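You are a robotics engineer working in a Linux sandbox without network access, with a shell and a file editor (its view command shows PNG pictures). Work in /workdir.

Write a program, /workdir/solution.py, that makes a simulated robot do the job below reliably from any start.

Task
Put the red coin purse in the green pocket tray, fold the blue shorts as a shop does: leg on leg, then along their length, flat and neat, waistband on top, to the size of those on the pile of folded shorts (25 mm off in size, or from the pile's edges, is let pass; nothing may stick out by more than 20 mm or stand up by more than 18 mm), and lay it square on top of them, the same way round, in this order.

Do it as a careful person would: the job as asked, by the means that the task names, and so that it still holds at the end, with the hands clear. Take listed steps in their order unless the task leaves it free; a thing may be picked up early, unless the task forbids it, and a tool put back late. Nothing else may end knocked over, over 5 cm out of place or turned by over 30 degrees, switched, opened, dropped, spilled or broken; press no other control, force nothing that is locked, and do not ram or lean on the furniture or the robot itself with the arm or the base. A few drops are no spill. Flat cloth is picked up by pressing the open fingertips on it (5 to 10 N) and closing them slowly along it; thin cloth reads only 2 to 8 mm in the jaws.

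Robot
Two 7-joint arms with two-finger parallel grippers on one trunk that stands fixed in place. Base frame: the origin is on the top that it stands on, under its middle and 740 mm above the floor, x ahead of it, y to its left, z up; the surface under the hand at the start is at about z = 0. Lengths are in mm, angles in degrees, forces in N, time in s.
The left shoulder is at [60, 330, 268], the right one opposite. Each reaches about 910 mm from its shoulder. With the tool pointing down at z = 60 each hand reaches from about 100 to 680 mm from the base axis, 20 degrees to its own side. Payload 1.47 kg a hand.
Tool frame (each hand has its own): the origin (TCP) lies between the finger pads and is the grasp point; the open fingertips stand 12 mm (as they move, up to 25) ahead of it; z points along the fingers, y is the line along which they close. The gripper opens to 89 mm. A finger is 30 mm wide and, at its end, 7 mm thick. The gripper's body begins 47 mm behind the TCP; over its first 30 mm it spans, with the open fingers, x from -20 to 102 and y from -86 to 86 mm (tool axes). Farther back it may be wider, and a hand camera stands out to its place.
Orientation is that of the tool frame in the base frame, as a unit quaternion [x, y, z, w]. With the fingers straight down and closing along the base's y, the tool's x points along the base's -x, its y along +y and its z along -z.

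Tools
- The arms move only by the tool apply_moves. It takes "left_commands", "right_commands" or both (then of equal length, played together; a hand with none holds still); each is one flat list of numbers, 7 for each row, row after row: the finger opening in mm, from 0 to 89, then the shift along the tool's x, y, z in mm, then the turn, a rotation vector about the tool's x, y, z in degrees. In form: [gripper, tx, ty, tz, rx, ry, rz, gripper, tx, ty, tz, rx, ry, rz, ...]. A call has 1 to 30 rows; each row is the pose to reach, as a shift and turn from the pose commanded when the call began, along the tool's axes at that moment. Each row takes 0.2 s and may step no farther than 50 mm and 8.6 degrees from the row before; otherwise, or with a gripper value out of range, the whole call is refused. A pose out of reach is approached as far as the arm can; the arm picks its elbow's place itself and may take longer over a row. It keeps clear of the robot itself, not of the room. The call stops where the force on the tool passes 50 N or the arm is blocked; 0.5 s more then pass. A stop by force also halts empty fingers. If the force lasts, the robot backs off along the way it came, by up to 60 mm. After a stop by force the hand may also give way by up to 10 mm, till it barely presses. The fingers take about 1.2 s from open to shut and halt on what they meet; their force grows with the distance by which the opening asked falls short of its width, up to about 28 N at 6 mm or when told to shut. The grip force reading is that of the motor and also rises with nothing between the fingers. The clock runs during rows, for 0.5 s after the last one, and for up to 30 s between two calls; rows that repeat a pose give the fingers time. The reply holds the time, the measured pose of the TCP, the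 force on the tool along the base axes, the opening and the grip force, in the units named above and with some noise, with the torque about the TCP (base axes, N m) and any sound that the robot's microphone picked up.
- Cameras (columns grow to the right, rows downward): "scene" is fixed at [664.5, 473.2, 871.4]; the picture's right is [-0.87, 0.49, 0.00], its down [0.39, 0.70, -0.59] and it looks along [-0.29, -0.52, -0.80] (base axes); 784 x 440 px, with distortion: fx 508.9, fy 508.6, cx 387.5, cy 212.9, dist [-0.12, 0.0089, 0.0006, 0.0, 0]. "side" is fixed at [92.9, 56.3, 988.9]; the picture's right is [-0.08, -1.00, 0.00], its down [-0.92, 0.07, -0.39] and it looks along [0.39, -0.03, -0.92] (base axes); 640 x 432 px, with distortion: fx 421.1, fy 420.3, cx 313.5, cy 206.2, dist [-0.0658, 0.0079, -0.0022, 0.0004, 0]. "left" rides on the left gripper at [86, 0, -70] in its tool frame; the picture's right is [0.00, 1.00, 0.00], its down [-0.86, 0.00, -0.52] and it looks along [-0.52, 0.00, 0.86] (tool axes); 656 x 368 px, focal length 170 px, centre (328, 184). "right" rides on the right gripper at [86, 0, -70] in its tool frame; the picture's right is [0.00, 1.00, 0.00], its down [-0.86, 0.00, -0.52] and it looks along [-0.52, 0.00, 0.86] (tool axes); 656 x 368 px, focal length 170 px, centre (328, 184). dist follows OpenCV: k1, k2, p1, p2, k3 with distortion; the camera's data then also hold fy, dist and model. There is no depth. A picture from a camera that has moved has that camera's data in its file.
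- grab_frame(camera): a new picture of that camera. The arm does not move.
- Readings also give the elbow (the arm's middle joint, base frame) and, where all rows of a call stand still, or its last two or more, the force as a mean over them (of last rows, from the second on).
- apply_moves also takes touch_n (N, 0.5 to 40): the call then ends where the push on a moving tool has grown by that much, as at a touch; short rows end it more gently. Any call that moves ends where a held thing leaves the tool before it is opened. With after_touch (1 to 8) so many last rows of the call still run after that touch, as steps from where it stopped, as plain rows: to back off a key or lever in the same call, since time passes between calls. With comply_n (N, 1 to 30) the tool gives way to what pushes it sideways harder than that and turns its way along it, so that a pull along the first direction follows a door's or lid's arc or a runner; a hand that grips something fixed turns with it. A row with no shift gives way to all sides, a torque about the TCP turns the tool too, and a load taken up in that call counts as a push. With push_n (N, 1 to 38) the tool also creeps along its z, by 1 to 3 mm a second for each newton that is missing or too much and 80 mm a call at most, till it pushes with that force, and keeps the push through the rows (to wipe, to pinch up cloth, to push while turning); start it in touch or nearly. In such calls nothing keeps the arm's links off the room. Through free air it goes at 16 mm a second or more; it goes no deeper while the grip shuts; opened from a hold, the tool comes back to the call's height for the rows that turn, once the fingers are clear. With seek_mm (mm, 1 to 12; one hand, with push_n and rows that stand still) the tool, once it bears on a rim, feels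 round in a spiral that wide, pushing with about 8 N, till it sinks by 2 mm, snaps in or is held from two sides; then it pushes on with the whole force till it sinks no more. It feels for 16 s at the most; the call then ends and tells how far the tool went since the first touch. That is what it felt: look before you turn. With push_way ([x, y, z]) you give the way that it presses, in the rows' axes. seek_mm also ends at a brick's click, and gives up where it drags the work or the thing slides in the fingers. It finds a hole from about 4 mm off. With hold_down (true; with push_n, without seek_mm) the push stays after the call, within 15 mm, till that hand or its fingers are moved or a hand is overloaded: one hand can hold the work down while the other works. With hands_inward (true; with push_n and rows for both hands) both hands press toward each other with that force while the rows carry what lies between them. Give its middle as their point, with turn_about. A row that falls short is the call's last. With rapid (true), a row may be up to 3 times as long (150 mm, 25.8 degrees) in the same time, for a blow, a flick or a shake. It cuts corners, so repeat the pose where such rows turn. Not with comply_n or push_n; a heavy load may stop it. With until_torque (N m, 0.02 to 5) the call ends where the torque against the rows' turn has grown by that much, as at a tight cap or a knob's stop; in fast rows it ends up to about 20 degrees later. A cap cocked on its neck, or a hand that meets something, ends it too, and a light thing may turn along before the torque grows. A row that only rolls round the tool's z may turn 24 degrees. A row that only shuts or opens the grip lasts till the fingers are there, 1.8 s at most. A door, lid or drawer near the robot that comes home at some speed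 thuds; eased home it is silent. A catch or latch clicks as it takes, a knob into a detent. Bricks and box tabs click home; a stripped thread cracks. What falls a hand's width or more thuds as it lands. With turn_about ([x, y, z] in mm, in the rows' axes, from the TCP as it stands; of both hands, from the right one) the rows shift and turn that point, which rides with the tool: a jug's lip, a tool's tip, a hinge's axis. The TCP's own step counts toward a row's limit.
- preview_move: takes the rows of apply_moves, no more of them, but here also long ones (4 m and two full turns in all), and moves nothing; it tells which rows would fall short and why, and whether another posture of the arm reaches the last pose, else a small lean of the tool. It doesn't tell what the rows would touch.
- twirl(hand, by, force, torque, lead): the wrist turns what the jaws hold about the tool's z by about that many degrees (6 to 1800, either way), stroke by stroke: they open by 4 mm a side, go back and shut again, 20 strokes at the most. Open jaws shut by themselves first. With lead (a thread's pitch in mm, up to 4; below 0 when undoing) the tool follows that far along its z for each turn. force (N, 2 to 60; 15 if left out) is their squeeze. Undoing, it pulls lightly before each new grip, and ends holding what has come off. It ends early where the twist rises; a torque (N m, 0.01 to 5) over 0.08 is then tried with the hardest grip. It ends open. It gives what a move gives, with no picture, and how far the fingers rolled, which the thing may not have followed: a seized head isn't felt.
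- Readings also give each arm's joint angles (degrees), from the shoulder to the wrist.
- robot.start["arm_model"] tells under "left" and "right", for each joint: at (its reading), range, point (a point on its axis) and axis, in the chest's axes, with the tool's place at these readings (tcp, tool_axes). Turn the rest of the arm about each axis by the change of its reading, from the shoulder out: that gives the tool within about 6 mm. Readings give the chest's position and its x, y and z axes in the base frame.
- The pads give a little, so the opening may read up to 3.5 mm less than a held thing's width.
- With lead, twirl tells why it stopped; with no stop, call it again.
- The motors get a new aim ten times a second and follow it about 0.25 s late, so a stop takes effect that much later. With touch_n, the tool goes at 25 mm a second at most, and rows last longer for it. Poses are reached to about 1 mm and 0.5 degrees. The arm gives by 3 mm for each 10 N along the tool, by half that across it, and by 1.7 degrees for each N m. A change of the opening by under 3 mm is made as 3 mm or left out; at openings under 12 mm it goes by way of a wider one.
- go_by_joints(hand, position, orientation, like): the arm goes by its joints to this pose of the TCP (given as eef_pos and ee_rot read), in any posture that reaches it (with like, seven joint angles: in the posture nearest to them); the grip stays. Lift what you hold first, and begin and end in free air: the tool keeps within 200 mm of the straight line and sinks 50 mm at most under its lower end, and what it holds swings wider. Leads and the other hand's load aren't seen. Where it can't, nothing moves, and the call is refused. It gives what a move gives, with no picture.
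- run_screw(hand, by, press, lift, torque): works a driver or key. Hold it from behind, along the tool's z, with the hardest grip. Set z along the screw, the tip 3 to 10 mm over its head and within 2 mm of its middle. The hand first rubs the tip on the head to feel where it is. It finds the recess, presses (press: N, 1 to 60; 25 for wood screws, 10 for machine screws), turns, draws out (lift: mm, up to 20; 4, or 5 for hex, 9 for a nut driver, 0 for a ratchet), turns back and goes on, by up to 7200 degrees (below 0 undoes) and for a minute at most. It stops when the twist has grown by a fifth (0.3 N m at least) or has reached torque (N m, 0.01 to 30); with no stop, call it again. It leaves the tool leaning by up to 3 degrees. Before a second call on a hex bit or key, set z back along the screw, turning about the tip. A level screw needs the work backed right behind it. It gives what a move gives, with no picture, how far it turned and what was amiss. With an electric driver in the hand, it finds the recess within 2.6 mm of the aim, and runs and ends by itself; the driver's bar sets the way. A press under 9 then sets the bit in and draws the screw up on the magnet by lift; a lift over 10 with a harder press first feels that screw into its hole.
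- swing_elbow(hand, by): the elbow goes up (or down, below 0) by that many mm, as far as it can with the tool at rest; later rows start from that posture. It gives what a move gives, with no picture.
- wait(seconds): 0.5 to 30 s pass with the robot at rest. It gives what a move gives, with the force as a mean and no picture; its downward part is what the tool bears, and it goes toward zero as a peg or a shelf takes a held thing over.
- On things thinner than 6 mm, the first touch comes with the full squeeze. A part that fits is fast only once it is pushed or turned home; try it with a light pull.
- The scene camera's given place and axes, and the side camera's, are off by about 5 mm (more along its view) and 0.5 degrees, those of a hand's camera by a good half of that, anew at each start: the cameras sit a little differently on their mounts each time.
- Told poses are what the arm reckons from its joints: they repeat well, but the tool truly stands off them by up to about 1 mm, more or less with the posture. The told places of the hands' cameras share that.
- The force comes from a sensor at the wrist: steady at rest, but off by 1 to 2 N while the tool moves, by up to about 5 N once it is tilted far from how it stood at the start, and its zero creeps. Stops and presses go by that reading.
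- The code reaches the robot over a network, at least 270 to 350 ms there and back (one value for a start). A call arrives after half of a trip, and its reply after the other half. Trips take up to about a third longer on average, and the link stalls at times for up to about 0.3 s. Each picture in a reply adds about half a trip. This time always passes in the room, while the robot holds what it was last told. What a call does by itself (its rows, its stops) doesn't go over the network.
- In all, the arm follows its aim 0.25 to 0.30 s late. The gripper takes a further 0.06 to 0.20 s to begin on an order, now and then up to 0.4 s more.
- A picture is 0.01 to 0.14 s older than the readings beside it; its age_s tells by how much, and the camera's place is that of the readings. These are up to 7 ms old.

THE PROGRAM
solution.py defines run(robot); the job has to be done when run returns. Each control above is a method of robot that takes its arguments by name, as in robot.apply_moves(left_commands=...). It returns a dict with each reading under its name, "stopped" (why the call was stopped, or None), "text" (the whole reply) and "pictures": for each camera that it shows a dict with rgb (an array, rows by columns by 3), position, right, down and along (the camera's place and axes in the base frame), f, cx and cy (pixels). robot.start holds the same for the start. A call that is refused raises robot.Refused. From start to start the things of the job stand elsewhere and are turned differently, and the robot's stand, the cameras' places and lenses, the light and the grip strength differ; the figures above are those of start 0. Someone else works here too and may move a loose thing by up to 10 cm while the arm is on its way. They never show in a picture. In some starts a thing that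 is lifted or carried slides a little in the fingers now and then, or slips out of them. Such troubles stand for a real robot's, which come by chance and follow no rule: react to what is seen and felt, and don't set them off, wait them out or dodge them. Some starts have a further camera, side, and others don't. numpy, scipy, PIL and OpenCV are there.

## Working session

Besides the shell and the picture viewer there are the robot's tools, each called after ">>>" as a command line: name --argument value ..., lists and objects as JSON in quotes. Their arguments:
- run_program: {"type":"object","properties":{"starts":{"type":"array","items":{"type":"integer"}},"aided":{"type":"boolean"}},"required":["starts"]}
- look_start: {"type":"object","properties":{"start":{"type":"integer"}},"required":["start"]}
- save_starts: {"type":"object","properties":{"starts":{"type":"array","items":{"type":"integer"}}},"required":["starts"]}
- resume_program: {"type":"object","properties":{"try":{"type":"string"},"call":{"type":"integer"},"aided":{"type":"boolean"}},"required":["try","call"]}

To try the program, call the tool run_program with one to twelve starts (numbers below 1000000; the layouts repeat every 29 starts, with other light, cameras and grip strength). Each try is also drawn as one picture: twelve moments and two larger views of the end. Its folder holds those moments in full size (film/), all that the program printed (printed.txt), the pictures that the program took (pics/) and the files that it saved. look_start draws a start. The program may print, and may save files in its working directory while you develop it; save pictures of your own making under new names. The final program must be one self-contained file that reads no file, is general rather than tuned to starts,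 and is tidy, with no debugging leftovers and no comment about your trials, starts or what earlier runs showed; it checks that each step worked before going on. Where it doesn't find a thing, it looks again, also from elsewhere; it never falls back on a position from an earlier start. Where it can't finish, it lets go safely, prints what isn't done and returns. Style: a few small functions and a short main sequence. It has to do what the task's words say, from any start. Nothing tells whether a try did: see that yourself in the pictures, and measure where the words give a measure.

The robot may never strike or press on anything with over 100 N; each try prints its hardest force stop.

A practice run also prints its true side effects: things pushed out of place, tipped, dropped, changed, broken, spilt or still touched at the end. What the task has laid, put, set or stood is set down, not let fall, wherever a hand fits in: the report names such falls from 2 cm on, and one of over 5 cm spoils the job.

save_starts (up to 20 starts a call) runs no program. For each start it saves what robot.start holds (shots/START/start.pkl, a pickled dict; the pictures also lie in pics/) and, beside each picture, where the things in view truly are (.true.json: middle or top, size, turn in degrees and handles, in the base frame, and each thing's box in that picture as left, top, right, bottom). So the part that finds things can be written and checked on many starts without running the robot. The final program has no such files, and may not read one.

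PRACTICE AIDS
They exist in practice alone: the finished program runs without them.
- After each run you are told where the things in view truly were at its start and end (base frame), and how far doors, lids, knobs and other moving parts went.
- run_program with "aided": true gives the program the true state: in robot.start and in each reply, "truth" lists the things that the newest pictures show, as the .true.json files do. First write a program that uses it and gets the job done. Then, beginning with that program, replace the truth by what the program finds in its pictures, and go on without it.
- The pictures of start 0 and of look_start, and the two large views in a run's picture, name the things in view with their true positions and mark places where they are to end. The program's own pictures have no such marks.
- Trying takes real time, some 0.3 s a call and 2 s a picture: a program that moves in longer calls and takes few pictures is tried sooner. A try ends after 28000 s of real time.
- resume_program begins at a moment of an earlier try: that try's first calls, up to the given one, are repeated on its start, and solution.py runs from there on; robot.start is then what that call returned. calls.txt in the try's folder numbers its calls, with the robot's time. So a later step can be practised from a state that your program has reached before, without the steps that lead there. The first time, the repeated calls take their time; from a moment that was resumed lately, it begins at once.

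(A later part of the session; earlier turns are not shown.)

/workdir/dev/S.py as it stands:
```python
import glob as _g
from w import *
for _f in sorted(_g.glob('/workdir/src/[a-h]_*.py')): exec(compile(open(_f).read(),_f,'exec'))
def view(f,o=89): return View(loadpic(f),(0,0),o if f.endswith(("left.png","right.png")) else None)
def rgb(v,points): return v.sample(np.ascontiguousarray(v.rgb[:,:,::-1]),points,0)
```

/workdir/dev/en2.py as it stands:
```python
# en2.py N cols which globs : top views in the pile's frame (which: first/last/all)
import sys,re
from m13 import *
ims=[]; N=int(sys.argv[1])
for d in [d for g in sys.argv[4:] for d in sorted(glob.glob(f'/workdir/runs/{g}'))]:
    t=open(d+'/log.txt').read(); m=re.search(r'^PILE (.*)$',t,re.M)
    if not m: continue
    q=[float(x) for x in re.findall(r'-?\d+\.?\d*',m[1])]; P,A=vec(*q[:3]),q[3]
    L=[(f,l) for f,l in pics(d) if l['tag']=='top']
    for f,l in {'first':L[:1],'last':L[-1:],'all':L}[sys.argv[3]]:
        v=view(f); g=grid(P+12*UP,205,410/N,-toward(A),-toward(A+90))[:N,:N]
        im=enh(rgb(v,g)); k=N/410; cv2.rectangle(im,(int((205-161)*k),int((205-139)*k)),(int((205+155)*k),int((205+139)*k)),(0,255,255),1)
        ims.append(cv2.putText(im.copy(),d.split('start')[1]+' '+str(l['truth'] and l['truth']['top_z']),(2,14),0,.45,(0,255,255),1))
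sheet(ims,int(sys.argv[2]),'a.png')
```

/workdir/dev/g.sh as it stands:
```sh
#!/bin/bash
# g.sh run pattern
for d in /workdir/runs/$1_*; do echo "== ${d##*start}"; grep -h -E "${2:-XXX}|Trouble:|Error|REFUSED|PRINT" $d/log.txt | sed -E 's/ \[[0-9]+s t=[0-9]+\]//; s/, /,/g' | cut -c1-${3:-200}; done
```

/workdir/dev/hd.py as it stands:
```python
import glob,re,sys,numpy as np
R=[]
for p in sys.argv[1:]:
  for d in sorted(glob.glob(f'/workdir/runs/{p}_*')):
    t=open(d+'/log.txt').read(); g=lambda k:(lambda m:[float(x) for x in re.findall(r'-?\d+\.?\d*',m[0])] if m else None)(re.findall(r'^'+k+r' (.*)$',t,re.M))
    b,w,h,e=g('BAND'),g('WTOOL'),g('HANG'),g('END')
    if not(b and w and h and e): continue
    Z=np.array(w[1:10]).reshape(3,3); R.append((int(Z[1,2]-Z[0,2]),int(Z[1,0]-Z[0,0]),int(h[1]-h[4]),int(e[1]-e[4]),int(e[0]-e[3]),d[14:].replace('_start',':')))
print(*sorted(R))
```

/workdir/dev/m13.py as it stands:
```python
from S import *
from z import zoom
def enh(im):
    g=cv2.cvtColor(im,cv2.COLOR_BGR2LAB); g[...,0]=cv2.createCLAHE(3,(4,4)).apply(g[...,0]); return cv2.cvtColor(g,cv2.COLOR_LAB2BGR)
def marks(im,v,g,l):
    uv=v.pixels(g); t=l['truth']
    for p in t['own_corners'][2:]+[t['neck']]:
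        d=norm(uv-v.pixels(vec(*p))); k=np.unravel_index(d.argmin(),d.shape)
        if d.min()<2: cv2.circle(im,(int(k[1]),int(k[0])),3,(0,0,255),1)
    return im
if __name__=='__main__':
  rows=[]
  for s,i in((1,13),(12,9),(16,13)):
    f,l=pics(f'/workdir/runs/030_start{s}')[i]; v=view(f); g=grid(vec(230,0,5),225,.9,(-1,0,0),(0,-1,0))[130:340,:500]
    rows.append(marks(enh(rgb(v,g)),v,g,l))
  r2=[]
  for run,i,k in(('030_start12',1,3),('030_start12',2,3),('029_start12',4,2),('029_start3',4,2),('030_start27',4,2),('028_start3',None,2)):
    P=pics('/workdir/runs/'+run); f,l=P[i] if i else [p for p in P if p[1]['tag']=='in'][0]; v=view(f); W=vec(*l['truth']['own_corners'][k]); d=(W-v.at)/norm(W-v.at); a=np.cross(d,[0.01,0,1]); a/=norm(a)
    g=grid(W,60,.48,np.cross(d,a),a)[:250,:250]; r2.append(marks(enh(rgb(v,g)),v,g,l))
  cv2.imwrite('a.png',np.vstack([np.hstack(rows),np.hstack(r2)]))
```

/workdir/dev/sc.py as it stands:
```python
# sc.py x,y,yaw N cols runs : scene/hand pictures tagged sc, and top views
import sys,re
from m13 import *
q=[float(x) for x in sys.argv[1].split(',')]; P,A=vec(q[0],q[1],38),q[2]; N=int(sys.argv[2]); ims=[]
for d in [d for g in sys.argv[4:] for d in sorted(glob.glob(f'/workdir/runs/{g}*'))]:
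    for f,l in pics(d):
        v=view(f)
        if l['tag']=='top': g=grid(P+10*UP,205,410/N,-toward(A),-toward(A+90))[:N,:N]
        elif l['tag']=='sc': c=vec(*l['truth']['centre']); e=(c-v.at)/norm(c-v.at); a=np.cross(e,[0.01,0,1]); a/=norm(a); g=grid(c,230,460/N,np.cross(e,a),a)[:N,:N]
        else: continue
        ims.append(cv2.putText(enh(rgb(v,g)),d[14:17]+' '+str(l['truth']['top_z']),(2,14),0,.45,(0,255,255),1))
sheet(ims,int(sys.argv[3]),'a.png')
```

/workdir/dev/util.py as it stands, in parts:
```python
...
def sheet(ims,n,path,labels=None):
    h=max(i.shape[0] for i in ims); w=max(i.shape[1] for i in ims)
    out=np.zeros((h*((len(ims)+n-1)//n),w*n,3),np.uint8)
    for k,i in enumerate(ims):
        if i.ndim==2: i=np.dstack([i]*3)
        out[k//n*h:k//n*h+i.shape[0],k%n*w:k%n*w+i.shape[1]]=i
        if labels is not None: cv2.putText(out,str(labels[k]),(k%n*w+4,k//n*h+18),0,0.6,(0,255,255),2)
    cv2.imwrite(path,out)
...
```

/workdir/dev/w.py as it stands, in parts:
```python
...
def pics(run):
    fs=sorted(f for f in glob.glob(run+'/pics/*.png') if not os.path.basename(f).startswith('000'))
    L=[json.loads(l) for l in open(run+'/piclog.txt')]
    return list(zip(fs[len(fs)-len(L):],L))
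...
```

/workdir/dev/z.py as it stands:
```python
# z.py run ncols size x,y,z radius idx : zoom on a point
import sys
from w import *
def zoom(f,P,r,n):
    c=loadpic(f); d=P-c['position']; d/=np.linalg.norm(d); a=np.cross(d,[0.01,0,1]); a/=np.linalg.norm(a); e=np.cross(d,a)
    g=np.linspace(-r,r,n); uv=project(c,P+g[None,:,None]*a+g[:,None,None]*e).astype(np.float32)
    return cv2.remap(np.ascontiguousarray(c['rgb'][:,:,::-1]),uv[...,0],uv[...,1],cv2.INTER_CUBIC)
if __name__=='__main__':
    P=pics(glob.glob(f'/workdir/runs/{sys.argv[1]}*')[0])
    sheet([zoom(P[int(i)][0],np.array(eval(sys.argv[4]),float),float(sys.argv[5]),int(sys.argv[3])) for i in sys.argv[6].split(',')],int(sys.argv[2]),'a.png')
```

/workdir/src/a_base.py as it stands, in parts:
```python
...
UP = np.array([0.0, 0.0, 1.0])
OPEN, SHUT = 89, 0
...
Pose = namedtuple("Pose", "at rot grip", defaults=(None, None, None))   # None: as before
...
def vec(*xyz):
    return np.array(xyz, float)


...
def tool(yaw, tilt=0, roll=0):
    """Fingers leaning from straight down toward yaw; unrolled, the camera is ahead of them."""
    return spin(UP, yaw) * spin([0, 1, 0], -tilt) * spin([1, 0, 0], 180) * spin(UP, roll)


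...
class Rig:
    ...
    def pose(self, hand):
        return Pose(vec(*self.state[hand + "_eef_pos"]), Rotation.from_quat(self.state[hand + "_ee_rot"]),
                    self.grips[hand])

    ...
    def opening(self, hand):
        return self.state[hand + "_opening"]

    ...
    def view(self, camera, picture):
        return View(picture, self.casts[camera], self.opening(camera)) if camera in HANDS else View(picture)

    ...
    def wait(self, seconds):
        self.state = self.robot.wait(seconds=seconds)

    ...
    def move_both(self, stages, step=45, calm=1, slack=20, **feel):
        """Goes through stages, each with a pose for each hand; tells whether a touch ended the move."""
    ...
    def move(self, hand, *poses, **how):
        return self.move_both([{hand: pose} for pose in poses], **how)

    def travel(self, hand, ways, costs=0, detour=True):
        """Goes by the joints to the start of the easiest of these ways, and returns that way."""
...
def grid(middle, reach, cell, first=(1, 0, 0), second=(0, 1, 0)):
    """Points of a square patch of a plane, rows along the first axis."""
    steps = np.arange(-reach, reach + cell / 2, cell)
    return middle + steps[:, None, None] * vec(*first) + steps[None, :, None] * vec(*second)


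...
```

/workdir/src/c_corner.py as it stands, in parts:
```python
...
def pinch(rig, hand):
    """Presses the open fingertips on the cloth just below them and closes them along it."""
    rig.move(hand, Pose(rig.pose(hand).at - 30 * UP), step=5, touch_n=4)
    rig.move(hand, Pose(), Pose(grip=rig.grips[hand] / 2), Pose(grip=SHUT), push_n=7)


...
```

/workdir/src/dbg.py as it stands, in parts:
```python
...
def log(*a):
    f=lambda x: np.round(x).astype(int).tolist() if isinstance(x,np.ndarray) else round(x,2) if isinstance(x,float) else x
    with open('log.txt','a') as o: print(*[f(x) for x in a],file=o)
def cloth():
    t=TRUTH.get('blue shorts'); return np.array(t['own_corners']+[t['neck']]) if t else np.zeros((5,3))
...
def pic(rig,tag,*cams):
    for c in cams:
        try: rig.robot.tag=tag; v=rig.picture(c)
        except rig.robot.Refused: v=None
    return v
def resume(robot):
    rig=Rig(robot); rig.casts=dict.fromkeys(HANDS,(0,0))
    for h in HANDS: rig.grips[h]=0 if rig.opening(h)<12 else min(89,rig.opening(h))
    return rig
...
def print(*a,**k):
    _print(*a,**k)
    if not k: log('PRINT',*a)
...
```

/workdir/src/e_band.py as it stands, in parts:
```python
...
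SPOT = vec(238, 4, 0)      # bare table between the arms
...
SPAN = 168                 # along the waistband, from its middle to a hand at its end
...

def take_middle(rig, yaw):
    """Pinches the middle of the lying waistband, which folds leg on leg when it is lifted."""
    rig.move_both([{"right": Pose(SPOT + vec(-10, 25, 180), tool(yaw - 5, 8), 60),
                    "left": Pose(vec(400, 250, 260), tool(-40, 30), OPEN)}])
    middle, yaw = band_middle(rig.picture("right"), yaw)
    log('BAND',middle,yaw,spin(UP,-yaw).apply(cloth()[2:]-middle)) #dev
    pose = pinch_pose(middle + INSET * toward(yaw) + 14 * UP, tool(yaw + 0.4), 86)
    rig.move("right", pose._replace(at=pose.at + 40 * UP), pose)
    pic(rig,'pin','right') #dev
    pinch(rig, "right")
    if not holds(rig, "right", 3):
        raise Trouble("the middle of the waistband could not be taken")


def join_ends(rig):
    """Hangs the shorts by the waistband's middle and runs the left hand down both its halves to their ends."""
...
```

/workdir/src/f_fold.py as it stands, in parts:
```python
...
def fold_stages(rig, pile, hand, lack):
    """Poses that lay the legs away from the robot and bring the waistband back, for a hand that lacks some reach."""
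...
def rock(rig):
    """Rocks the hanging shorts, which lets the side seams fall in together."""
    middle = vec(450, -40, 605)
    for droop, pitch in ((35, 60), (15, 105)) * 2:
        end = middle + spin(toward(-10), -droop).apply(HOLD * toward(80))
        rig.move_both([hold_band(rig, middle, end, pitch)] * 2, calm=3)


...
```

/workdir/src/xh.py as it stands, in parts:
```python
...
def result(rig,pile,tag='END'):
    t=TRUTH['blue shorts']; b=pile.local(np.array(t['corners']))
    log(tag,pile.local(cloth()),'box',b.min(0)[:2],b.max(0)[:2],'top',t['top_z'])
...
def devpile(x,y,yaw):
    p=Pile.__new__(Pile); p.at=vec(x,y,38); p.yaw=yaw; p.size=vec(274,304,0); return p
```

```bash
cd /workdir/dev; ./g.sh 150 "^(CRASH|SEEN|ASK|LOW|TOP)" 130 | tr '\n' ' ' | sed 's/==/\n==/g'; echo; python3 hd.py 150; python3 en2.py 260 6 last '150_*'
```

```text
== 119 ASK -13.94 SEEN [-138,-156] [129,167] LOW 11.12 TOP 69.0 TOP 69.0 TOP 67.0 SEEN [-138,-156] [131,163] 
== 132 ASK -9.93 PRINT Not done: fold the shorts and lay them on the pile (a hand could not reach its place). 
== 143 ASK -40.0 PRINT Not done: fold the shorts and lay them on the pile (a hand could not reach its place). 
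== 166 ASK 0.72 SEEN [-145,-158] [134,175] LOW 11.12 TOP 76.0 TOP 73.0 TOP 67.0 SEEN [-154,-160] [135,166] 
== 170 PRINT Not done: fold the shorts and lay them on the pile (the shorts slipped out of a hand). #91 park REFUSED it found no way there; nothing moved left [385,387,430] [6,-55,-8,139,-14,62,12] 
== 174 ASK 0.12 SEEN [-151,-179] [147,171] LOW 17.32 TOP 75.0 TOP 74.0 TOP 75.0 SEEN [-143,-178] [152,170] PRINT Not done: fold the shorts and lay them on the pile (the shorts' edges are off those of the pile). 
== 176 ASK -9.45 SEEN [-134,-163] [136,146] LOW 10.22 TOP 70.0 TOP 69.0 TOP 69.0 SEEN [-130,-157] [139,147] 
== 178 ASK -12.62 SEEN [-140,-147] [136,167] LOW 10.52 TOP 71.0 TOP 65.0 TOP 66.0 SEEN [-135,-144] [141,165] 
== 180 ASK 0.49 SEEN [-148,-166] [137,163] LOW 10.02 TOP 70.0 TOP 67.0 TOP 66.0 SEEN [-141,-164] [140,163] 
== 182 ASK 3.2 SEEN [-143,-162] [136,147] LOW 9.94 TOP 69.0 TOP 69.0 TOP 67.0 SEEN [-142,-153] [140,148] 
== 187 ASK -12.87 SEEN [-141,-150] [139,164] LOW 10.84 TOP 68.0 TOP 67.0 TOP 67.0 SEEN [-136,-147] [144,163] 
== 191 ASK -9.52 SEEN [-142,-162] [136,151] LOW 10.22 TOP 72.0 TOP 72.0 TOP 71.0 SEEN [-139,-152] [140,152] 
(-34, -9, -69, -61, -66, '150:174') (-5, -14, 12, 30, -60, '150:182') (-4, -1, -1, -7, -72, '150:166') (2, -10, -48, -34, -63, '150:178') (2, -8, -30, -27, -70, '150:119') (2, -1, -41, -31, -53, '150:187') (4, -6, 10, 19, -52, '150:176') (8, -18, 5, 11, -54, '150:180') (9, 4, -14, -7, -64, '150:191')
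```

View /workdir/dev/a.png

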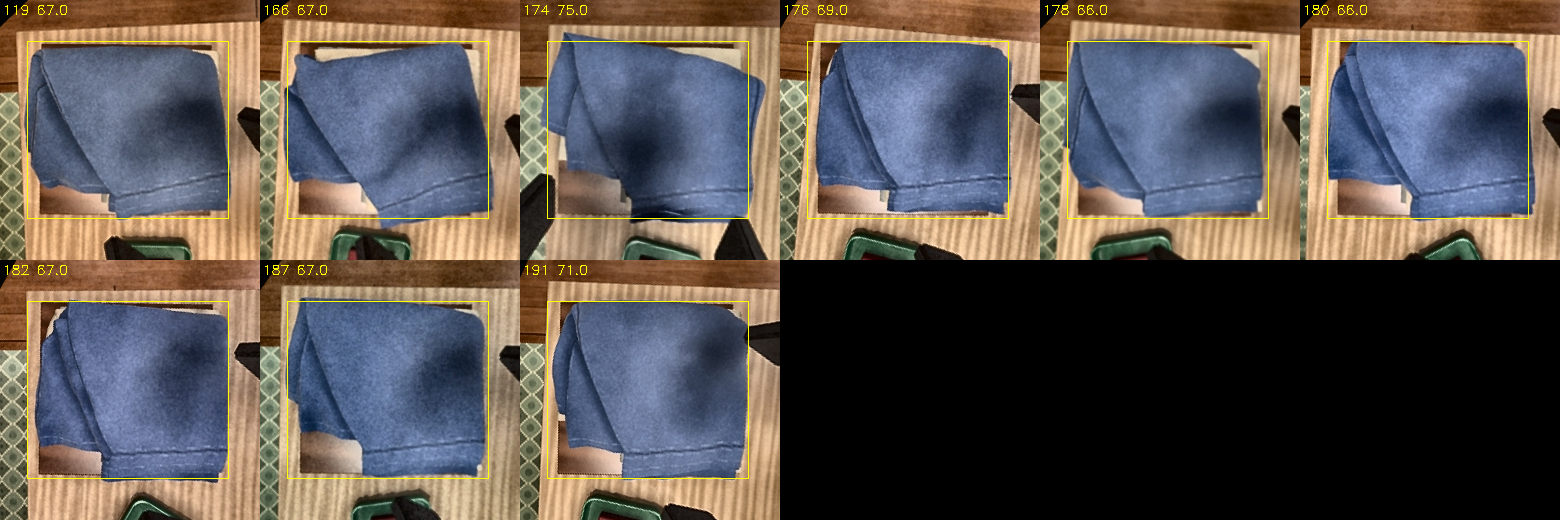

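```bash
cd /workdir/runs; f(){ sed -n "/^TENT/,/PRINT/p" 150_start$1/log.txt | grep -v " pic" | sed -E 's/ \[[0-9]+s t=[0-9]+\]//; s/, /,/g' | cut -c1-230; }; for s in 132 143; do echo == $s; grep ^PILE 150_start$s/log.txt; f $s | tail -$((s==132?6:12)); done; echo == 170; f 170 | sed -E 's/ q\([^)]*\)//g' | head -12;  echo == 174; grep -E "^(TENT|WTOOL|BAND|SEAM|PICK)" 150_start174/log.txt; grep -E "^(EST|GRIP)" 150_start176/log.txt
```

```text
== 132
PILE [428, 589, 38] 47.89 [266, 300, 0] [-460, 0, -38] 0
ASK -9.93
HANG [[-25,-7,74],[6,12,62],[-103,164,454],[-97,157,465],[-153,-13,509]] box [-153,-92] [-29,164] top 515.0
#101 fold_lengthwise L(-52 275 471) o=6.4 F(-0 -3 -0) q(54 -56 78 126 -41 147 16) R(51 156 509) o=8.1 F(0 -1 -1) q(51 -29 23 115 43 55 41) 
#102 fold_lengthwise L(-11 287 378) o=6.4 F(-1 -3 0) q(54 -64 82 138 -22 139 25) R(102 181 410) o=8.1 F(0 -1 -0) q(54 -22 19 125 52 46 21) 
      ! ["left hand out of reach,approached as far as the arm can: row 8 (row 8: the arm would meet the robot's body; short by 6.0 mm and 1.0 degrees)"]
PRINT Not done: fold the shorts and lay them on the pile (a hand could not reach its place).
== 143
PILE [500, -513, 38] -91.24 [276, 306, 0] [-490, 0, -38] 0
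#121 fold_lengthwise L(633 66 490) o=5.1 F(-1 -0 -1) q(-5 62 28 30 -103 -76 15) R(494 78 524) o=5.7 F(-2 2 -1) q(70 26 -15 50 -41 96 161) 
      ! ['left hand out of reach,approached as far as the arm can: row 17 (row 17: the arm is stretched; short by 7.0 mm and 4.0 degrees)']
#122 raise_elbows L(633 66 490) o=5.1 F(-1 -0 -1) q(-5 62 28 30 -103 -76 15) 
      ! ['left hand out of reach,approached as far as the arm can: row 1']
#123 raise_elbows R(494 78 524) o=5.7 F(-2 2 -1) q(70 26 -15 50 -41 96 161) 
      ! ['right hand out of reach,approached as far as the arm can: row 1']
#124 legs_askew 
ASK -40.0
HANG [[-99,44,25],[-35,112,53],[-98,133,485],[-75,131,477],[-135,-3,517]] box [-98,-105] [17,152] top 531.0
#126 fold_lengthwise L(633 67 489) o=5.1 F(-1 -1 -1) q(-5 62 27 31 -101 -76 15) R(496 78 524) o=5.7 F(-2 2 -1) q(70 27 -15 48 -40 96 161) 
      ! ['left hand out of reach,approached as far as the arm can: row 3 (row 3: the arm is stretched; short by 5.0 mm and 1.0 degrees)']
PRINT Not done: fold the shorts and lay them on the pile (a hand could not reach its place).
== 170
TENT [[-43,12,180],[21,32,176],[-42,8,4]] 7.2
#77 join_ends L(436 17 523) o=18.0 F(0 0 0) 
#78 join_ends L(439 40 474) o=5.2 F(0 0 0) 
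WTOOL 79 [[-18,0,4],[-9,22,48],[154,8,-39]] 5.2
#80 rock L(481 76 513) o=3.6 F(0 0 -0) R(482 -64 602) o=8.0 F(-2 -0 -3) 
#81 rock L(487 102 569) o=3.6 F(0 0 -2) R(487 -53 607) o=8.0 F(-3 0 -2) 
#82 rock L(481 77 514) o=3.6 F(0 0 -1) R(483 -64 602) o=8.0 F(-2 -0 -3) 
#83 rock L(487 102 569) o=3.6 F(0 0 -2) R(487 -54 607) o=8.0 F(-4 0 -2) 
#84 fold_lengthwise L(726 -92 511) o=3.6 F(-8 -2 -1) R(608 -190 546) o=8.4 F(7 3 -1) 
#85 raise_elbows L(726 -92 511) o=3.6 F(-8 -2 -1) 
      ! ['left hand out of reach,approached as far as the arm can: row 1']
#86 raise_elbows R(608 -190 546) o=8.4 F(6 2 -1) 
== 174
PICK right 1.0
SEAM 5.28 2 390.37
BAND [214, 14, 0] -6.53 [[-5, 191, 11], [-16, -180, 17], [-7, 3, 2]]
TENT [[-49, -63, 171], [-56, 27, 176], [-39, -6, -8]] 5.9
WTOOL 79 [[-13, -2, 29], [-22, 0, -5], [161, -12, -33]] 7.6
EST 60.0 -109.31 148.11 [-1, 8, -1]
EST 70.0 -106.92 149.81 [-2, 7, 0]
EST 70.0 -105.43 148.8 [-3, 10, 0]
GRIP [-24, 1, 0] 3.2 CW2 194 CW3 186
```

```bash
cd /workdir/dev; cat > lm.py <<'E'
import sys,re
from m13 import *
ims=[]; N=260
for s in sys.argv[2:]:
    r,n=s.split(':'); d=f'/workdir/runs/{r}_start{n}'; col=[]
    for f,l in pics(d):
        if l['tag']=='take_middle' and 'l' in sys.argv[1]:
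            v=view(f); g=grid(vec(450,0,8),290,580/N,(-1,0,0),(0,-1,0))[15:N-10,:N]; col.append(enh(rgb(v,g)))
        if l['tag']=='tent' and 't' in sys.argv[1]:
            im=cv2.imread(f)[0:330,198:458]; col.append(enh(im))
    ims.append(cv2.putText(np.vstack(col),s,(2,14),0,.5,(0,255,255),1))
sheet(ims,6,'a.png')
E
python3 lm.py lt 132:141 136:141 136:129 138:158 150:170 150:174 145:193 145:170 145:187 150:187 150:119 150:180
```

```text
(no output)
```

View /workdir/dev/a.png

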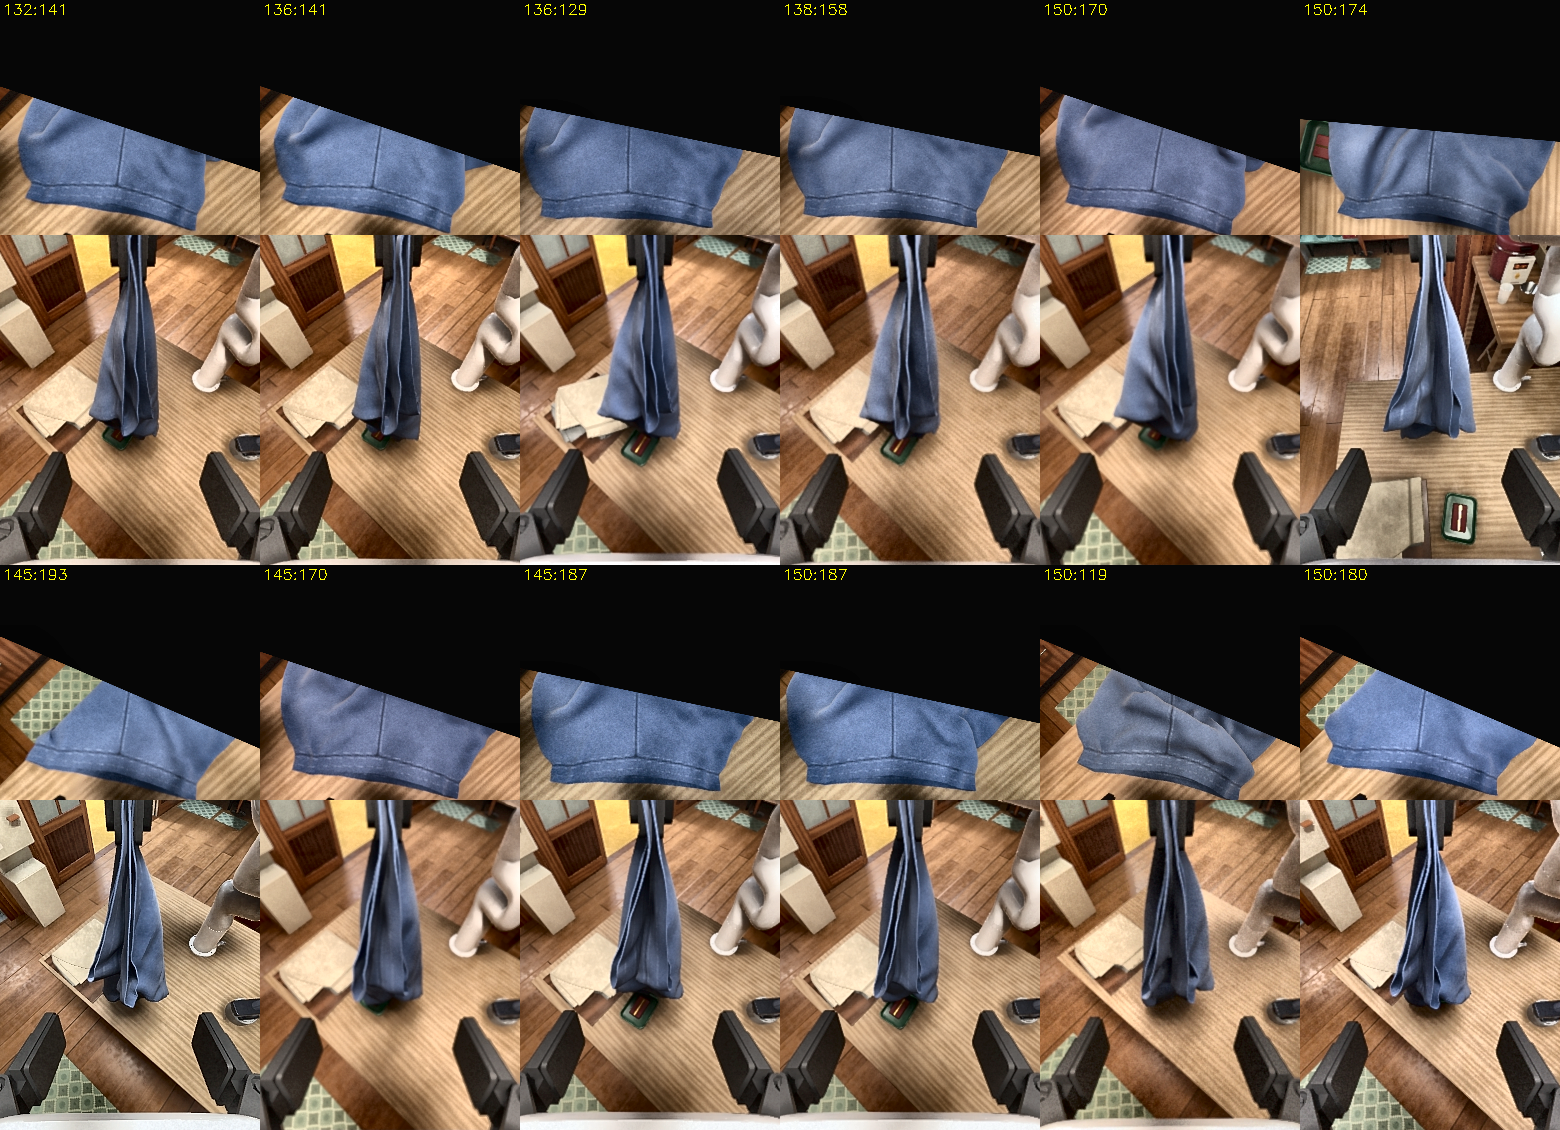

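```bash
cd /workdir/dev; cat > op.py <<'E'
import glob,re,sys,numpy as np
R=[]
for p in sys.argv[1:]:
  for d in sorted(glob.glob(f'/workdir/runs/{p}_*')):
    t=open(d+'/log.txt').read(); g=lambda k:(lambda m:[float(x) for x in re.findall(r'-?\d+\.?\d*',m[0])] if m else None)(re.findall(r'^'+k+r' (.*)$',t,re.M))
    b,te,w,h=g('BAND'),g('TENT'),g('WTOOL'),g('HANG')
    if not(b and w): continue
    W=np.array(b[4:13]).reshape(3,3); Z=np.array(w[1:10]).reshape(3,3); r,l=(0,1) if W[0,1]<W[1,1] else (1,0)
    o=re.findall(r'take_middle R\([^)]*\) o=([\d.]+)',t)[-1]; k=re.findall(r'rock L\([^)]*\) o=([\d.]+).*o=([\d.]+)',t)
    R.append((int(h[1]-h[4]) if h else -99,d[14:].replace('_start',':'),int(Z[r,2]-Z[l,2]),o,te[9],w[10],*(k[-1] if k else ())))
print('; '.join(' '.join(map(str,r)) for r in sorted(R)))
E
python3 op.py 132 136 138 145 150
```

```text
-99 136:143 2 86.1 5.9 7.3 7.3 5.9; -99 150:170 44 85.6 7.2 5.2 3.6 8.0; -81 136:129 19 85.8 7.0 4.8 4.8 7.7; -78 136:141 19 86.0 7.6 4.0 4.0 8.0; -69 138:158 21 85.6 7.9 4.0 4.0 8.4; -69 150:174 -34 85.6 5.9 7.6 7.3 5.9; -68 150:143 38 86.4 5.7 5.1 5.1 5.7; -66 132:141 20 85.6 7.6 4.8 4.8 8.0; -48 150:178 2 85.6 7.6 5.1 5.1 8.1; -45 138:171 5 86.1 5.9 5.9 5.9 5.9; -44 138:170 5 85.6 5.6 6.8 6.8 5.6; -42 132:121 12 86.0 5.2 6.4 6.4 5.2; -41 150:187 2 85.5 5.5 5.5 5.5 5.5; -34 138:148 11 86.1 7.5 6.9 6.9 6.9; -30 150:119 2 85.5 7.2 6.8 6.8 7.2; -24 145:166 -5 86.5 5.5 6.9 6.9 5.5; -20 132:127 -1 85.6 5.9 6.5 6.5 5.9; -20 136:133 -3 85.9 5.5 6.5 6.5 5.5; -19 132:133 4 85.9 5.3 6.5 4.3 5.3; -19 138:162 4 85.5 5.5 6.0 6.0 5.5; -19 150:132 -12 85.7 7.3 6.4 6.4 8.1; -16 132:116 -5 85.5 6.1 5.7 5.7 6.5; -16 145:187 -8 85.5 5.2 5.9 5.9 5.2; -14 150:191 9 86.0 5.3 7.3 6.8 5.3; -12 145:146 -3 86.5 5.6 8.5 6.0 5.6; -11 136:118 1 86.0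 5.1 6.1 6.1 5.1; -11 145:170 -2 85.6 5.2 6.0 6.0 5.2; -9 136:128 -3 86.0 5.5 6.4 6.4 5.5; -9 145:119 -9 86.0 5.2 5.5 5.5 5.2; -7 132:130 -9 85.6 5.9 6.8 7.3 5.5; -5 145:154 -3 85.6 5.6 6.8 6.8 5.6; -3 132:119 -10 85.5 6.0 6.8 6.8 6.0; -3 138:166 -4 86.5 6.4 7.1 7.6 6.4; -3 145:167 -10 85.9 6.5 6.5 6.5 6.5; -3 145:194 -13 85.9 6.5 6.8 6.8 6.5; -2 136:122 -10 85.4 5.5 5.5 5.5 5.5; -2 138:152 -9 86.0 5.9 7.3 7.3 5.9; -1 150:166 -4 85.6 6.4 5.5 5.5 6.4; 4 132:123 -2 85.9 7.2 5.5 5.5 7.9; 5 132:124 -7 85.6 7.7 6.4 6.4 8.4; 5 150:180 8 85.6 5.9 6.8 6.8 5.9; 6 136:126 -19 85.6 7.2 5.6 5.6 7.6; 9 136:120 -12 85.6 7.7 6.4 6.4 7.7; 9 145:173 -14 85.5 5.5 5.9 5.9 5.5; 10 150:176 4 86.4 5.5 6.7 7.2 5.5; 12 136:137 -5 86.5 7.8 6.5 6.5 8.1; 12 150:182 -5 86.5 5.5 6.1 6.1 5.5; 14 138:167 -14 86.5 5.6 5.9 5.9 5.6; 18 132:125 -10 85.7 7.5 5.4 5.4 8.5; 24 145:189 -13 85.8 5.8 6.1 6.1 5.8; 36 132:142 -19 86.0 5.1 4.1 4.1 5.1; 37 138:159 -23 85.9 5.5 5.3 5.5 6.0; 38 145:185 -21 85.6 7.6 6.4 6.4 8.1; 46 145:193 -30 85.5 7.5 4.9 5.2 8.1
```

```bash
cd /workdir/src; grep -n -E "take_middle|pinch|pic1[0-9] right" ../runs/150_start170/log.txt | tail -8 | cut -c1-110; cat > x31.py <<'E'
def run(robot):
    rig=resume(robot); log('ST',rig.opening('right')); pic(rig,'st','right'); z=rig.pose('right').at
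    for k in range(3):
        if V==0:
            rig.move('right',Pose(grip=43),Pose(grip=86),push_n=7); pic(rig,'st','right')
            rig.move('right',Pose(z+14*UP)); pinch(rig,'right')
        if V==1:
            rig.move('right',Pose(z+6*UP),Pose(grip=60),Pose()); pic(rig,'st','right')
            rig.move('right',Pose(z+3*UP),Pose(grip=SHUT))
        log('ST',rig.opening('right')); pic(rig,'st','right')
        if rig.opening('right')<6.8: break
    join_ends(rig); p=rig.pose('left'); log('WTOOL',p.rot.inv().apply(cloth()[2:]-p.at),rig.opening('left'))
E
./v 'V=0' x31.py; for r in 136 138 145 150; do for d in ../runs/${r}_*; do echo -n "$(sed -n '/^BAND/,$p' $d/log.txt | grep -m2 ' pinch ' | tail -1 | sed -E 's/.*R\([0-9-]+ [0-9-]+ ([0-9-]+)\) o=([0-9.]+).*/\2/')/$(grep ^TENT $d/log.txt | awk '{print $NF}') "; done; done
```

```text
35:#36 [107s t=76] pinch R(346 -552 30) o=2.4 F(3 3 7) q(-22 4 -6 158 -114 34 156) 
66:#65 [485s t=148] take_middle L(400 249 260) o=88.8 F(0 0 0) q(-7 -45 11 157 35 48 -57) R(228 29 180) o=58.4
67:#66   pic14 right take_middle [[481,-242,1],[583,107,1],[258,242,4],[185,-128,22],[222,51,2]] 63.0
70:#67 [488s t=150] take_middle R(267 47 37) o=85.6 F(1 -0 -0) q(35 14 26 137 -12 31 82) 
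71:#68   pic15 right pin [[481,-242,1],[583,107,1],[258,242,4],[185,-128,22],[222,51,2]] 63.0
72:#69 [499s t=153] pinch R(267 47 17) o=86.0 F(-0 -1 2) q(36 18 24 137 -15 28 84) stopped in row 7 (right han
73:#70 [531s t=156] pinch R(268 48 28) o=8.4 F(-0 -2 8) q(36 16 24 137 -13 29 83) 
94:#88   pic18 right legs_askew [[651,-156,49],[771,-146,81],[734,-75,503],[748,-89,487],[607,-157,552]] 556.0
/ 10.5/5.1 8.8/7.7 5.9/5.5 8.4/7.2 5.5/5.5 8.3/7.0 4.8/4.5 7.7/5.5 8.4/7.8 8.4/7.6 8.1/5.9 / 9.6/7.5 6.8/5.9 / 9.7/7.9 7.7/5.5 6.8/5.5 7.1/6.4 5.9/5.6 8.4/5.6 7.3/5.9 / 6.0/5.2 6.4/5.6 6.8/5.6 6.0/5.5 6.8/6.5 6.4/5.2 8.5/5.5 8.7/7.6 6.7/5.2 8.3/5.8 8.7/7.5 6.8/6.5 8.5/7.2 8.4/7.3 8.4/5.7 7.1/6.4 8.4/7.2 5.9/5.9 8.1/5.5 8.4/7.6 6.5/5.9 7.6/5.5 6.7/5.5 5.3/5.3 
```

>>> resume_program --try "150_start170" --call 70 --aided true

```text
start 170: the program ran to its end; ended at 204 s after 21 calls; force stops 0; side effects: din shorts is still touched; picture: runs/151_start170/film.png
truly, at the start (base frame, mm): red coin purse middle [386.0, -302.0, 10.0], turned 113.0 degrees; din dish top [471.0, -113.0, 4.0], turned 142.0 degrees; blue shorts middle [425.0, -581.0, 34.0], its own corners (two of the hem, then the upper outer ends) [[456.0, -615.0, 1.0], [523.0, -504.0, 1.0], [437.0, -445.0, 5.0], [331.0, -551.0, 2.0]], the middle of its top edge [451.0, -507.0, 1.0], 18% lying open; green pocket tray middle [471.0, -113.0, 11.0], turned 142.0 degrees; folded beige shorts middle [698.0, -250.0, 30.0], turned 47.0 degrees; folded grey shorts middle [722.0, -253.0, 14.0], turned 44.0 degrees; linen board middle [703.0, -248.0, 3.0], turned 46.0 degrees
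truly, at the end (base frame, mm): red coin purse middle [471.0, -113.0, 14.0], turned 53.0 degrees; din dish top [471.0, -113.0, 4.0], turned 142.0 degrees; blue shorts middle [426.0, -75.0, 382.0], its own corners (two of the hem, then the upper outer ends) [[338.0, -93.0, 124.0], [398.0, -79.0, 119.0], [438.0, 47.0, 485.0], [435.0, 19.0, 458.0]], the middle of its top edge [430.0, -30.0, 643.0], 10% lying open
```

```bash
cd /workdir/src; ./v 'V=1' x31.py
```

```text
(no output)
```

>>> resume_program --try "150_start170" --call 70 --aided true

```text
start 170: the program ran to its end; ended at 187 s after 13 calls; force stops 0; side effects: din shorts is still touched; picture: runs/152_start170/film.png
truly, at the start (base frame, mm): red coin purse middle [386.0, -302.0, 10.0], turned 113.0 degrees; din dish top [471.0, -113.0, 4.0], turned 142.0 degrees; blue shorts middle [425.0, -581.0, 34.0], its own corners (two of the hem, then the upper outer ends) [[456.0, -615.0, 1.0], [523.0, -504.0, 1.0], [437.0, -445.0, 5.0], [331.0, -551.0, 2.0]], the middle of its top edge [451.0, -507.0, 1.0], 18% lying open; green pocket tray middle [471.0, -113.0, 11.0], turned 142.0 degrees; folded beige shorts middle [698.0, -250.0, 30.0], turned 47.0 degrees; folded grey shorts middle [722.0, -253.0, 14.0], turned 44.0 degrees; linen board middle [703.0, -248.0, 3.0], turned 46.0 degrees
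truly, at the end (base frame, mm): red coin purse middle [471.0, -113.0, 14.0], turned 53.0 degrees; din dish top [471.0, -113.0, 4.0], turned 142.0 degrees; blue shorts middle [427.0, -72.0, 372.0], its own corners (two of the hem, then the upper outer ends) [[389.0, -101.0, 115.0], [507.0, -92.0, 111.0], [445.0, 68.0, 479.0], [437.0, 56.0, 458.0]], the middle of its top edge [431.0, -20.0, 628.0], 11% lying open
```

```bash
cd /workdir/dev; for r in 151 152; do ./g.sh $r "^(ST|CRASH|TENT|WTOOL)" 200 | tr '\n' ' '; echo; done; cat > pz.py <<'E'
import sys
from m13 import *
ims=[]
for r in sys.argv[1:]:
    for f,l in pics(glob.glob(f'/workdir/runs/{r}_*')[0]):
        if l['tag']=='st': ims.append(enh(cv2.resize(cv2.imread(f)[130:290,248:408],(195,195),interpolation=cv2.INTER_CUBIC)))
        if l['tag']=='tent': ims.append(enh(cv2.resize(cv2.imread(f)[0:240,208:448],(195,195))))
sheet(ims,8,'a.png')
E
python3 pz.py 151 152
```

```text
== 170 ST 8.4 ST 7.6 ST 6.0 TENT [[-61,-1,153],[-4,35,154],[-40,2,-23]] 5.2 WTOOL [[5,2,-12],[0,2,27],[178,2,-42]] 4.8 
== 170 ST 8.4 ST 5.2 TENT [[-66,-14,169],[-29,22,179],[-44,2,-2]] 5.2 WTOOL [[-12,-3,-26],[-22,3,-3],[160,2,-41]] 5.2 
```

View /workdir/dev/a.png

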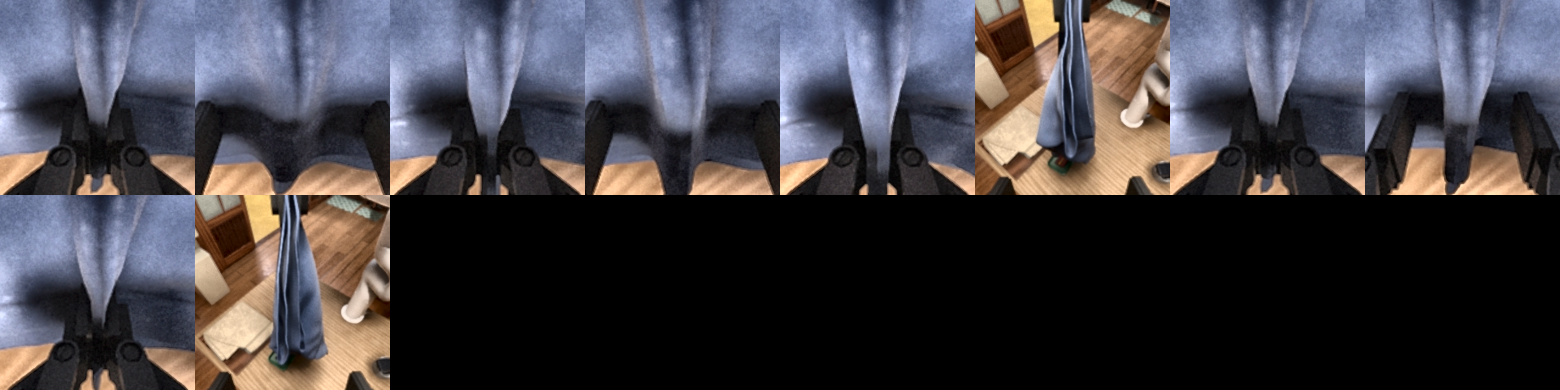

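```bash
cd /workdir/src; cat > x32.py <<'E'
DEPTH=44
def join2(rig):
    def fork(back, below, grip=None, tilt=70):
        return Pose(top.at + top.rot.apply([-back, 0, below]), tool(-95, tilt), grip)
    top = Pose(vec(430, -60, 610), tool(-95, -22))
    rig.travel("left", [[fork(back, 60, None, 54), fork(140, 110), fork(-40, SPAN)] for back in (220, 180)])
    rig.move("right", Pose(SPOT + vec(60, -15, 170)), Pose(vec(380, -20, 400), tool(-30)), top, calm=6)
    rig.move("left", fork(140, 110, OPEN))
    rig.wait(3)
    pic(rig,'tent','left'); log('TENT',top.rot.inv().apply(cloth()[2:]-top.at),rig.opening('right'))
    rig.move("left", fork(5, 110), fork(5, 110, 18), Pose())
    rig.move("left", fork(0, SPAN - 20), fork(-PUSH, SPAN - 8), step=10); pic(rig,'st','left')
    rig.move("left", Pose(grip=SHUT)); pic(rig,'st','left')
def run(robot):
    rig=resume(robot); z=rig.pose('right').at; pile=devpile(697,-255,-43.7)
    if V:
        rig.move('right',Pose(z+6*UP),Pose(grip=60),Pose()); rig.move('right',Pose(z+1*UP),Pose(grip=SHUT))
    join2(rig); p=rig.pose('left'); log('WTOOL',p.rot.inv().apply(cloth()[2:]-p.at),rig.opening('left'))
    rock(rig); rig.move_both(fold_stages(rig,pile,'left',20)[:1],calm=8); rig.wait(2); pic(rig,'sc','scene','right'); result(rig,pile,'HANG')
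E
./v 'V=0;PUSH=45' x32.py
```

```text
(no output)
```

>>> resume_program --try "150_start170" --call 70 --aided true

```text
start 170: the program ran to its end; ended at 200 s after 19 calls; force stops 0; side effects: din shorts is still touched; picture: runs/153_start170/film.png
truly, at the start (base frame, mm): red coin purse middle [386.0, -302.0, 10.0], turned 113.0 degrees; din dish top [471.0, -113.0, 4.0], turned 142.0 degrees; blue shorts middle [425.0, -581.0, 34.0], its own corners (two of the hem, then the upper outer ends) [[456.0, -615.0, 1.0], [523.0, -504.0, 1.0], [437.0, -445.0, 5.0], [331.0, -551.0, 2.0]], the middle of its top edge [451.0, -507.0, 1.0], 18% lying open; green pocket tray middle [471.0, -113.0, 11.0], turned 142.0 degrees; folded beige shorts middle [698.0, -250.0, 30.0], turned 47.0 degrees; folded grey shorts middle [722.0, -253.0, 14.0], turned 44.0 degrees; linen board middle [703.0, -248.0, 3.0], turned 46.0 degrees
truly, at the end (base frame, mm): red coin purse middle [471.0, -113.0, 14.0], turned 53.0 degrees; din dish top [471.0, -113.0, 4.0], turned 142.0 degrees; blue shorts middle [724.0, -161.0, 363.0], its own corners (two of the hem, then the upper outer ends) [[782.0, -105.0, 103.0], [864.0, -131.0, 142.0], [717.0, -77.0, 514.0], [744.0, -75.0, 505.0]], the middle of its top edge [598.0, -157.0, 545.0], 11% lying open
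```

```bash
cd /workdir/dev; for r in 153; do ./g.sh $r "^(ST|CRASH|TENT|WTOOL|HANG)|!" 200 | tr '\n' ' '; echo; done; python3 pz.py 153; cp a.png b.png; python3 sc.py 697,-255,-43.7 195 8 153; python3 -c "
import cv2,numpy as np
cv2.imwrite('a.png',np.hstack([cv2.imread('b.png')[:,:585],cv2.imread('a.png')[:,:390]]))"
```

```text
== 170 TENT [[-43,13,180],[19,33,177],[-42,9,4]] 7.2 WTOOL [[-18,-5,-40],[-31,3,-20],[151,11,-78]] 4.8 HANG [[-43,168,65],[32,208,104],[-109,143,476],[-90,163,467],[-139,2,507]] box [-140,-57] [40,223] top 560.0 
```

View /workdir/dev/a.png

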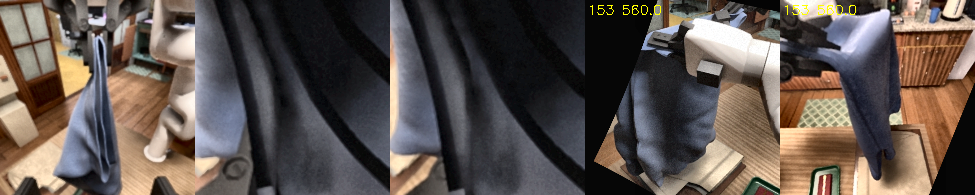

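```bash
cd /workdir/src; cat > x33.py <<'E'
def wt(rig,tag):
    pic(rig,'x','scene'); p=rig.pose('left'); log('WTOOL',tag,p.rot.inv().apply(cloth()[2:]-p.at),rig.opening('left'))
def fork(back, below, grip=None, tilt=70):
    return Pose(top.at + top.rot.apply([-back, 0, below]), tool(-95, tilt), grip)
top = Pose(vec(430, -60, 610), tool(-95, -22))
def tent(rig):
    rig.move("left", fork(140, 110, OPEN,54)); rig.wait(2)
    pic(rig,'tent','left'); log('TENT',top.rot.inv().apply(cloth()[2:]-top.at),rig.opening('right'))
def run(robot):
    rig=resume(robot); z=rig.pose('right').at; pile=devpile(697,-255,-43.7)
    if V:
        rig.move('right',Pose(z+6*UP),Pose(grip=60),Pose()); rig.move('right',Pose(z+1*UP),Pose(grip=SHUT))
    rig.travel("left", [[fork(back, 60, None, 54), fork(140, 110), fork(-40, SPAN)] for back in (220, 180)])
    rig.move("right", *LIFT, top, calm=6)
    tent(rig)
    rig.move("left", fork(5, 110), fork(5, 110, 18), Pose())
    rig.move("left", fork(0, SPAN - 20), fork(-PUSH, SPAN - 14), step=10); wt(rig,'in')
    rig.move("left", fork(30, SPAN - 4,None,54), step=10); wt(rig,'out')
    tent(rig)
E
./v 'V=0;PUSH=70;LIFT=[Pose(SPOT + vec(60, -15, 170)), Pose(vec(380, -20, 400), tool(-30))]' x33.py
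```

```text
(no output)
```

>>> resume_program --try "150_start170" --call 70 --aided true

```text
start 170: the program ran to its end; ended at 185 s after 14 calls; force stops 0; side effects: din shorts is still touched; picture: runs/154_start170/film.png
truly, at the start (base frame, mm): red coin purse middle [386.0, -302.0, 10.0], turned 113.0 degrees; din dish top [471.0, -113.0, 4.0], turned 142.0 degrees; blue shorts middle [425.0, -581.0, 34.0], its own corners (two of the hem, then the upper outer ends) [[456.0, -615.0, 1.0], [523.0, -504.0, 1.0], [437.0, -445.0, 5.0], [331.0, -551.0, 2.0]], the middle of its top edge [451.0, -507.0, 1.0], 18% lying open; green pocket tray middle [471.0, -113.0, 11.0], turned 142.0 degrees; folded beige shorts middle [698.0, -250.0, 30.0], turned 47.0 degrees; folded grey shorts middle [722.0, -253.0, 14.0], turned 44.0 degrees; linen board middle [703.0, -248.0, 3.0], turned 46.0 degrees
truly, at the end (base frame, mm): red coin purse middle [471.0, -113.0, 14.0], turned 53.0 degrees; din dish top [471.0, -113.0, 4.0], turned 142.0 degrees; blue shorts middle [425.0, -71.0, 364.0], its own corners (two of the hem, then the upper outer ends) [[334.0, -77.0, 108.0], [408.0, -67.0, 103.0], [423.0, 25.0, 450.0], [403.0, -15.0, 429.0]], the middle of its top edge [426.0, -18.0, 615.0], 11% lying open
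```

```bash
cd /workdir/src; ./v 'V=0;PUSH=45;LIFT=[Pose(vec(265, 48, 170)), Pose(vec(290, 45, 400)), Pose(vec(330, 35, 560))]' x33.py
```

```text
(no output)
```

>>> resume_program --try "150_start170" --call 70 --aided true

```text
start 170: the program ran to its end; ended at 164 s after 3 calls; force stops 0; side effects: din shorts is still touched; picture: runs/155_start170/film.png
truly, at the start (base frame, mm): red coin purse middle [386.0, -302.0, 10.0], turned 113.0 degrees; din dish top [471.0, -113.0, 4.0], turned 142.0 degrees; blue shorts middle [425.0, -581.0, 34.0], its own corners (two of the hem, then the upper outer ends) [[456.0, -615.0, 1.0], [523.0, -504.0, 1.0], [437.0, -445.0, 5.0], [331.0, -551.0, 2.0]], the middle of its top edge [451.0, -507.0, 1.0], 18% lying open; green pocket tray middle [471.0, -113.0, 11.0], turned 142.0 degrees; folded beige shorts middle [698.0, -250.0, 30.0], turned 47.0 degrees; folded grey shorts middle [722.0, -253.0, 14.0], turned 44.0 degrees; linen board middle [703.0, -248.0, 3.0], turned 46.0 degrees
truly, at the end (base frame, mm): red coin purse middle [471.0, -113.0, 14.0], turned 53.0 degrees; din dish top [471.0, -113.0, 4.0], turned 142.0 degrees; blue shorts middle [355.0, 13.0, 318.0], its own corners (two of the hem, then the upper outer ends) [[303.0, -65.0, 64.0], [331.0, -3.0, 62.0], [285.0, 54.0, 385.0], [315.0, 21.0, 375.0]], the middle of its top edge [301.0, 36.0, 559.0], 11% lying open
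```

```bash
cd /workdir/dev; for r in 154 155; do ./g.sh $r "^(ST|CRASH|TENT|WTOOL|HANG)|!" 200 | tr '\n' ' '; echo; done; for r in 132 136 138 145 150; do for d in ../runs/${r}_*; do echo -n "${d##*start}:$(grep ^BAND $d/log.txt | sed -E 's/BAND \[([0-9]+), (-?[0-9]+), 0\] (-?[0-9]+).*/\2,\3/') "; done; done
```

```text
== 170 TENT [[-43,14,180],[20,33,176],[-42,8,3]] 7.2 WTOOL in [[-13,-5,-40],[-23,8,-19],[145,13,-100]] 16.4 WTOOL out [[-6,-4,-42],[-25,9,-22],[145,6,-48]] 16.4 TENT [[-19,12,179],[26,30,185],[-40,8,11]] 5.6 
== 170       ! ['right hand out of reach,approached as far as the arm can: row 19 (row 19: the arm is stretched; short by 17.0 mm and 6.0 degrees)'] CRASH Traceback (most recent call last): <run_path>.Trouble: a hand could not reach its place 
116:16,-4 117: 119:37,-14 121:22,-1 123:68,-4 124:47,1 125:22,-13 127:50,-7 130:1,-1 133:-25,1 141:43,-10 142:54,3 117: 118:36,6 120:39,-4 122:45,-10 126:81,-3 128:38,-0 129:56,-4 132:-26,-7 133:-29,3 137:46,-11 141:54,-11 143:2,-11 146: 148:31,-14 152:51,-6 154: 158:50,-4 159:-23,-3 162:5,5 166:51,-12 167:49,-5 170:25,-8 171:51,1 173: 119:46,-10 146:-8,0 154:12,-12 166:33,-12 167:41,-6 170:40,-9 173:82,4 185:37,-11 187:37,-3 189:22,-14 193:40,-13 194:39,-11 119:24,-11 132:-4,-4 143:57,-14 166:40,-11 170:56,-12 174:14,-6 176:52,5 178:67,-3 180:43,-11 182:66,-1 187:45,-3 191:-23,-0 
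```

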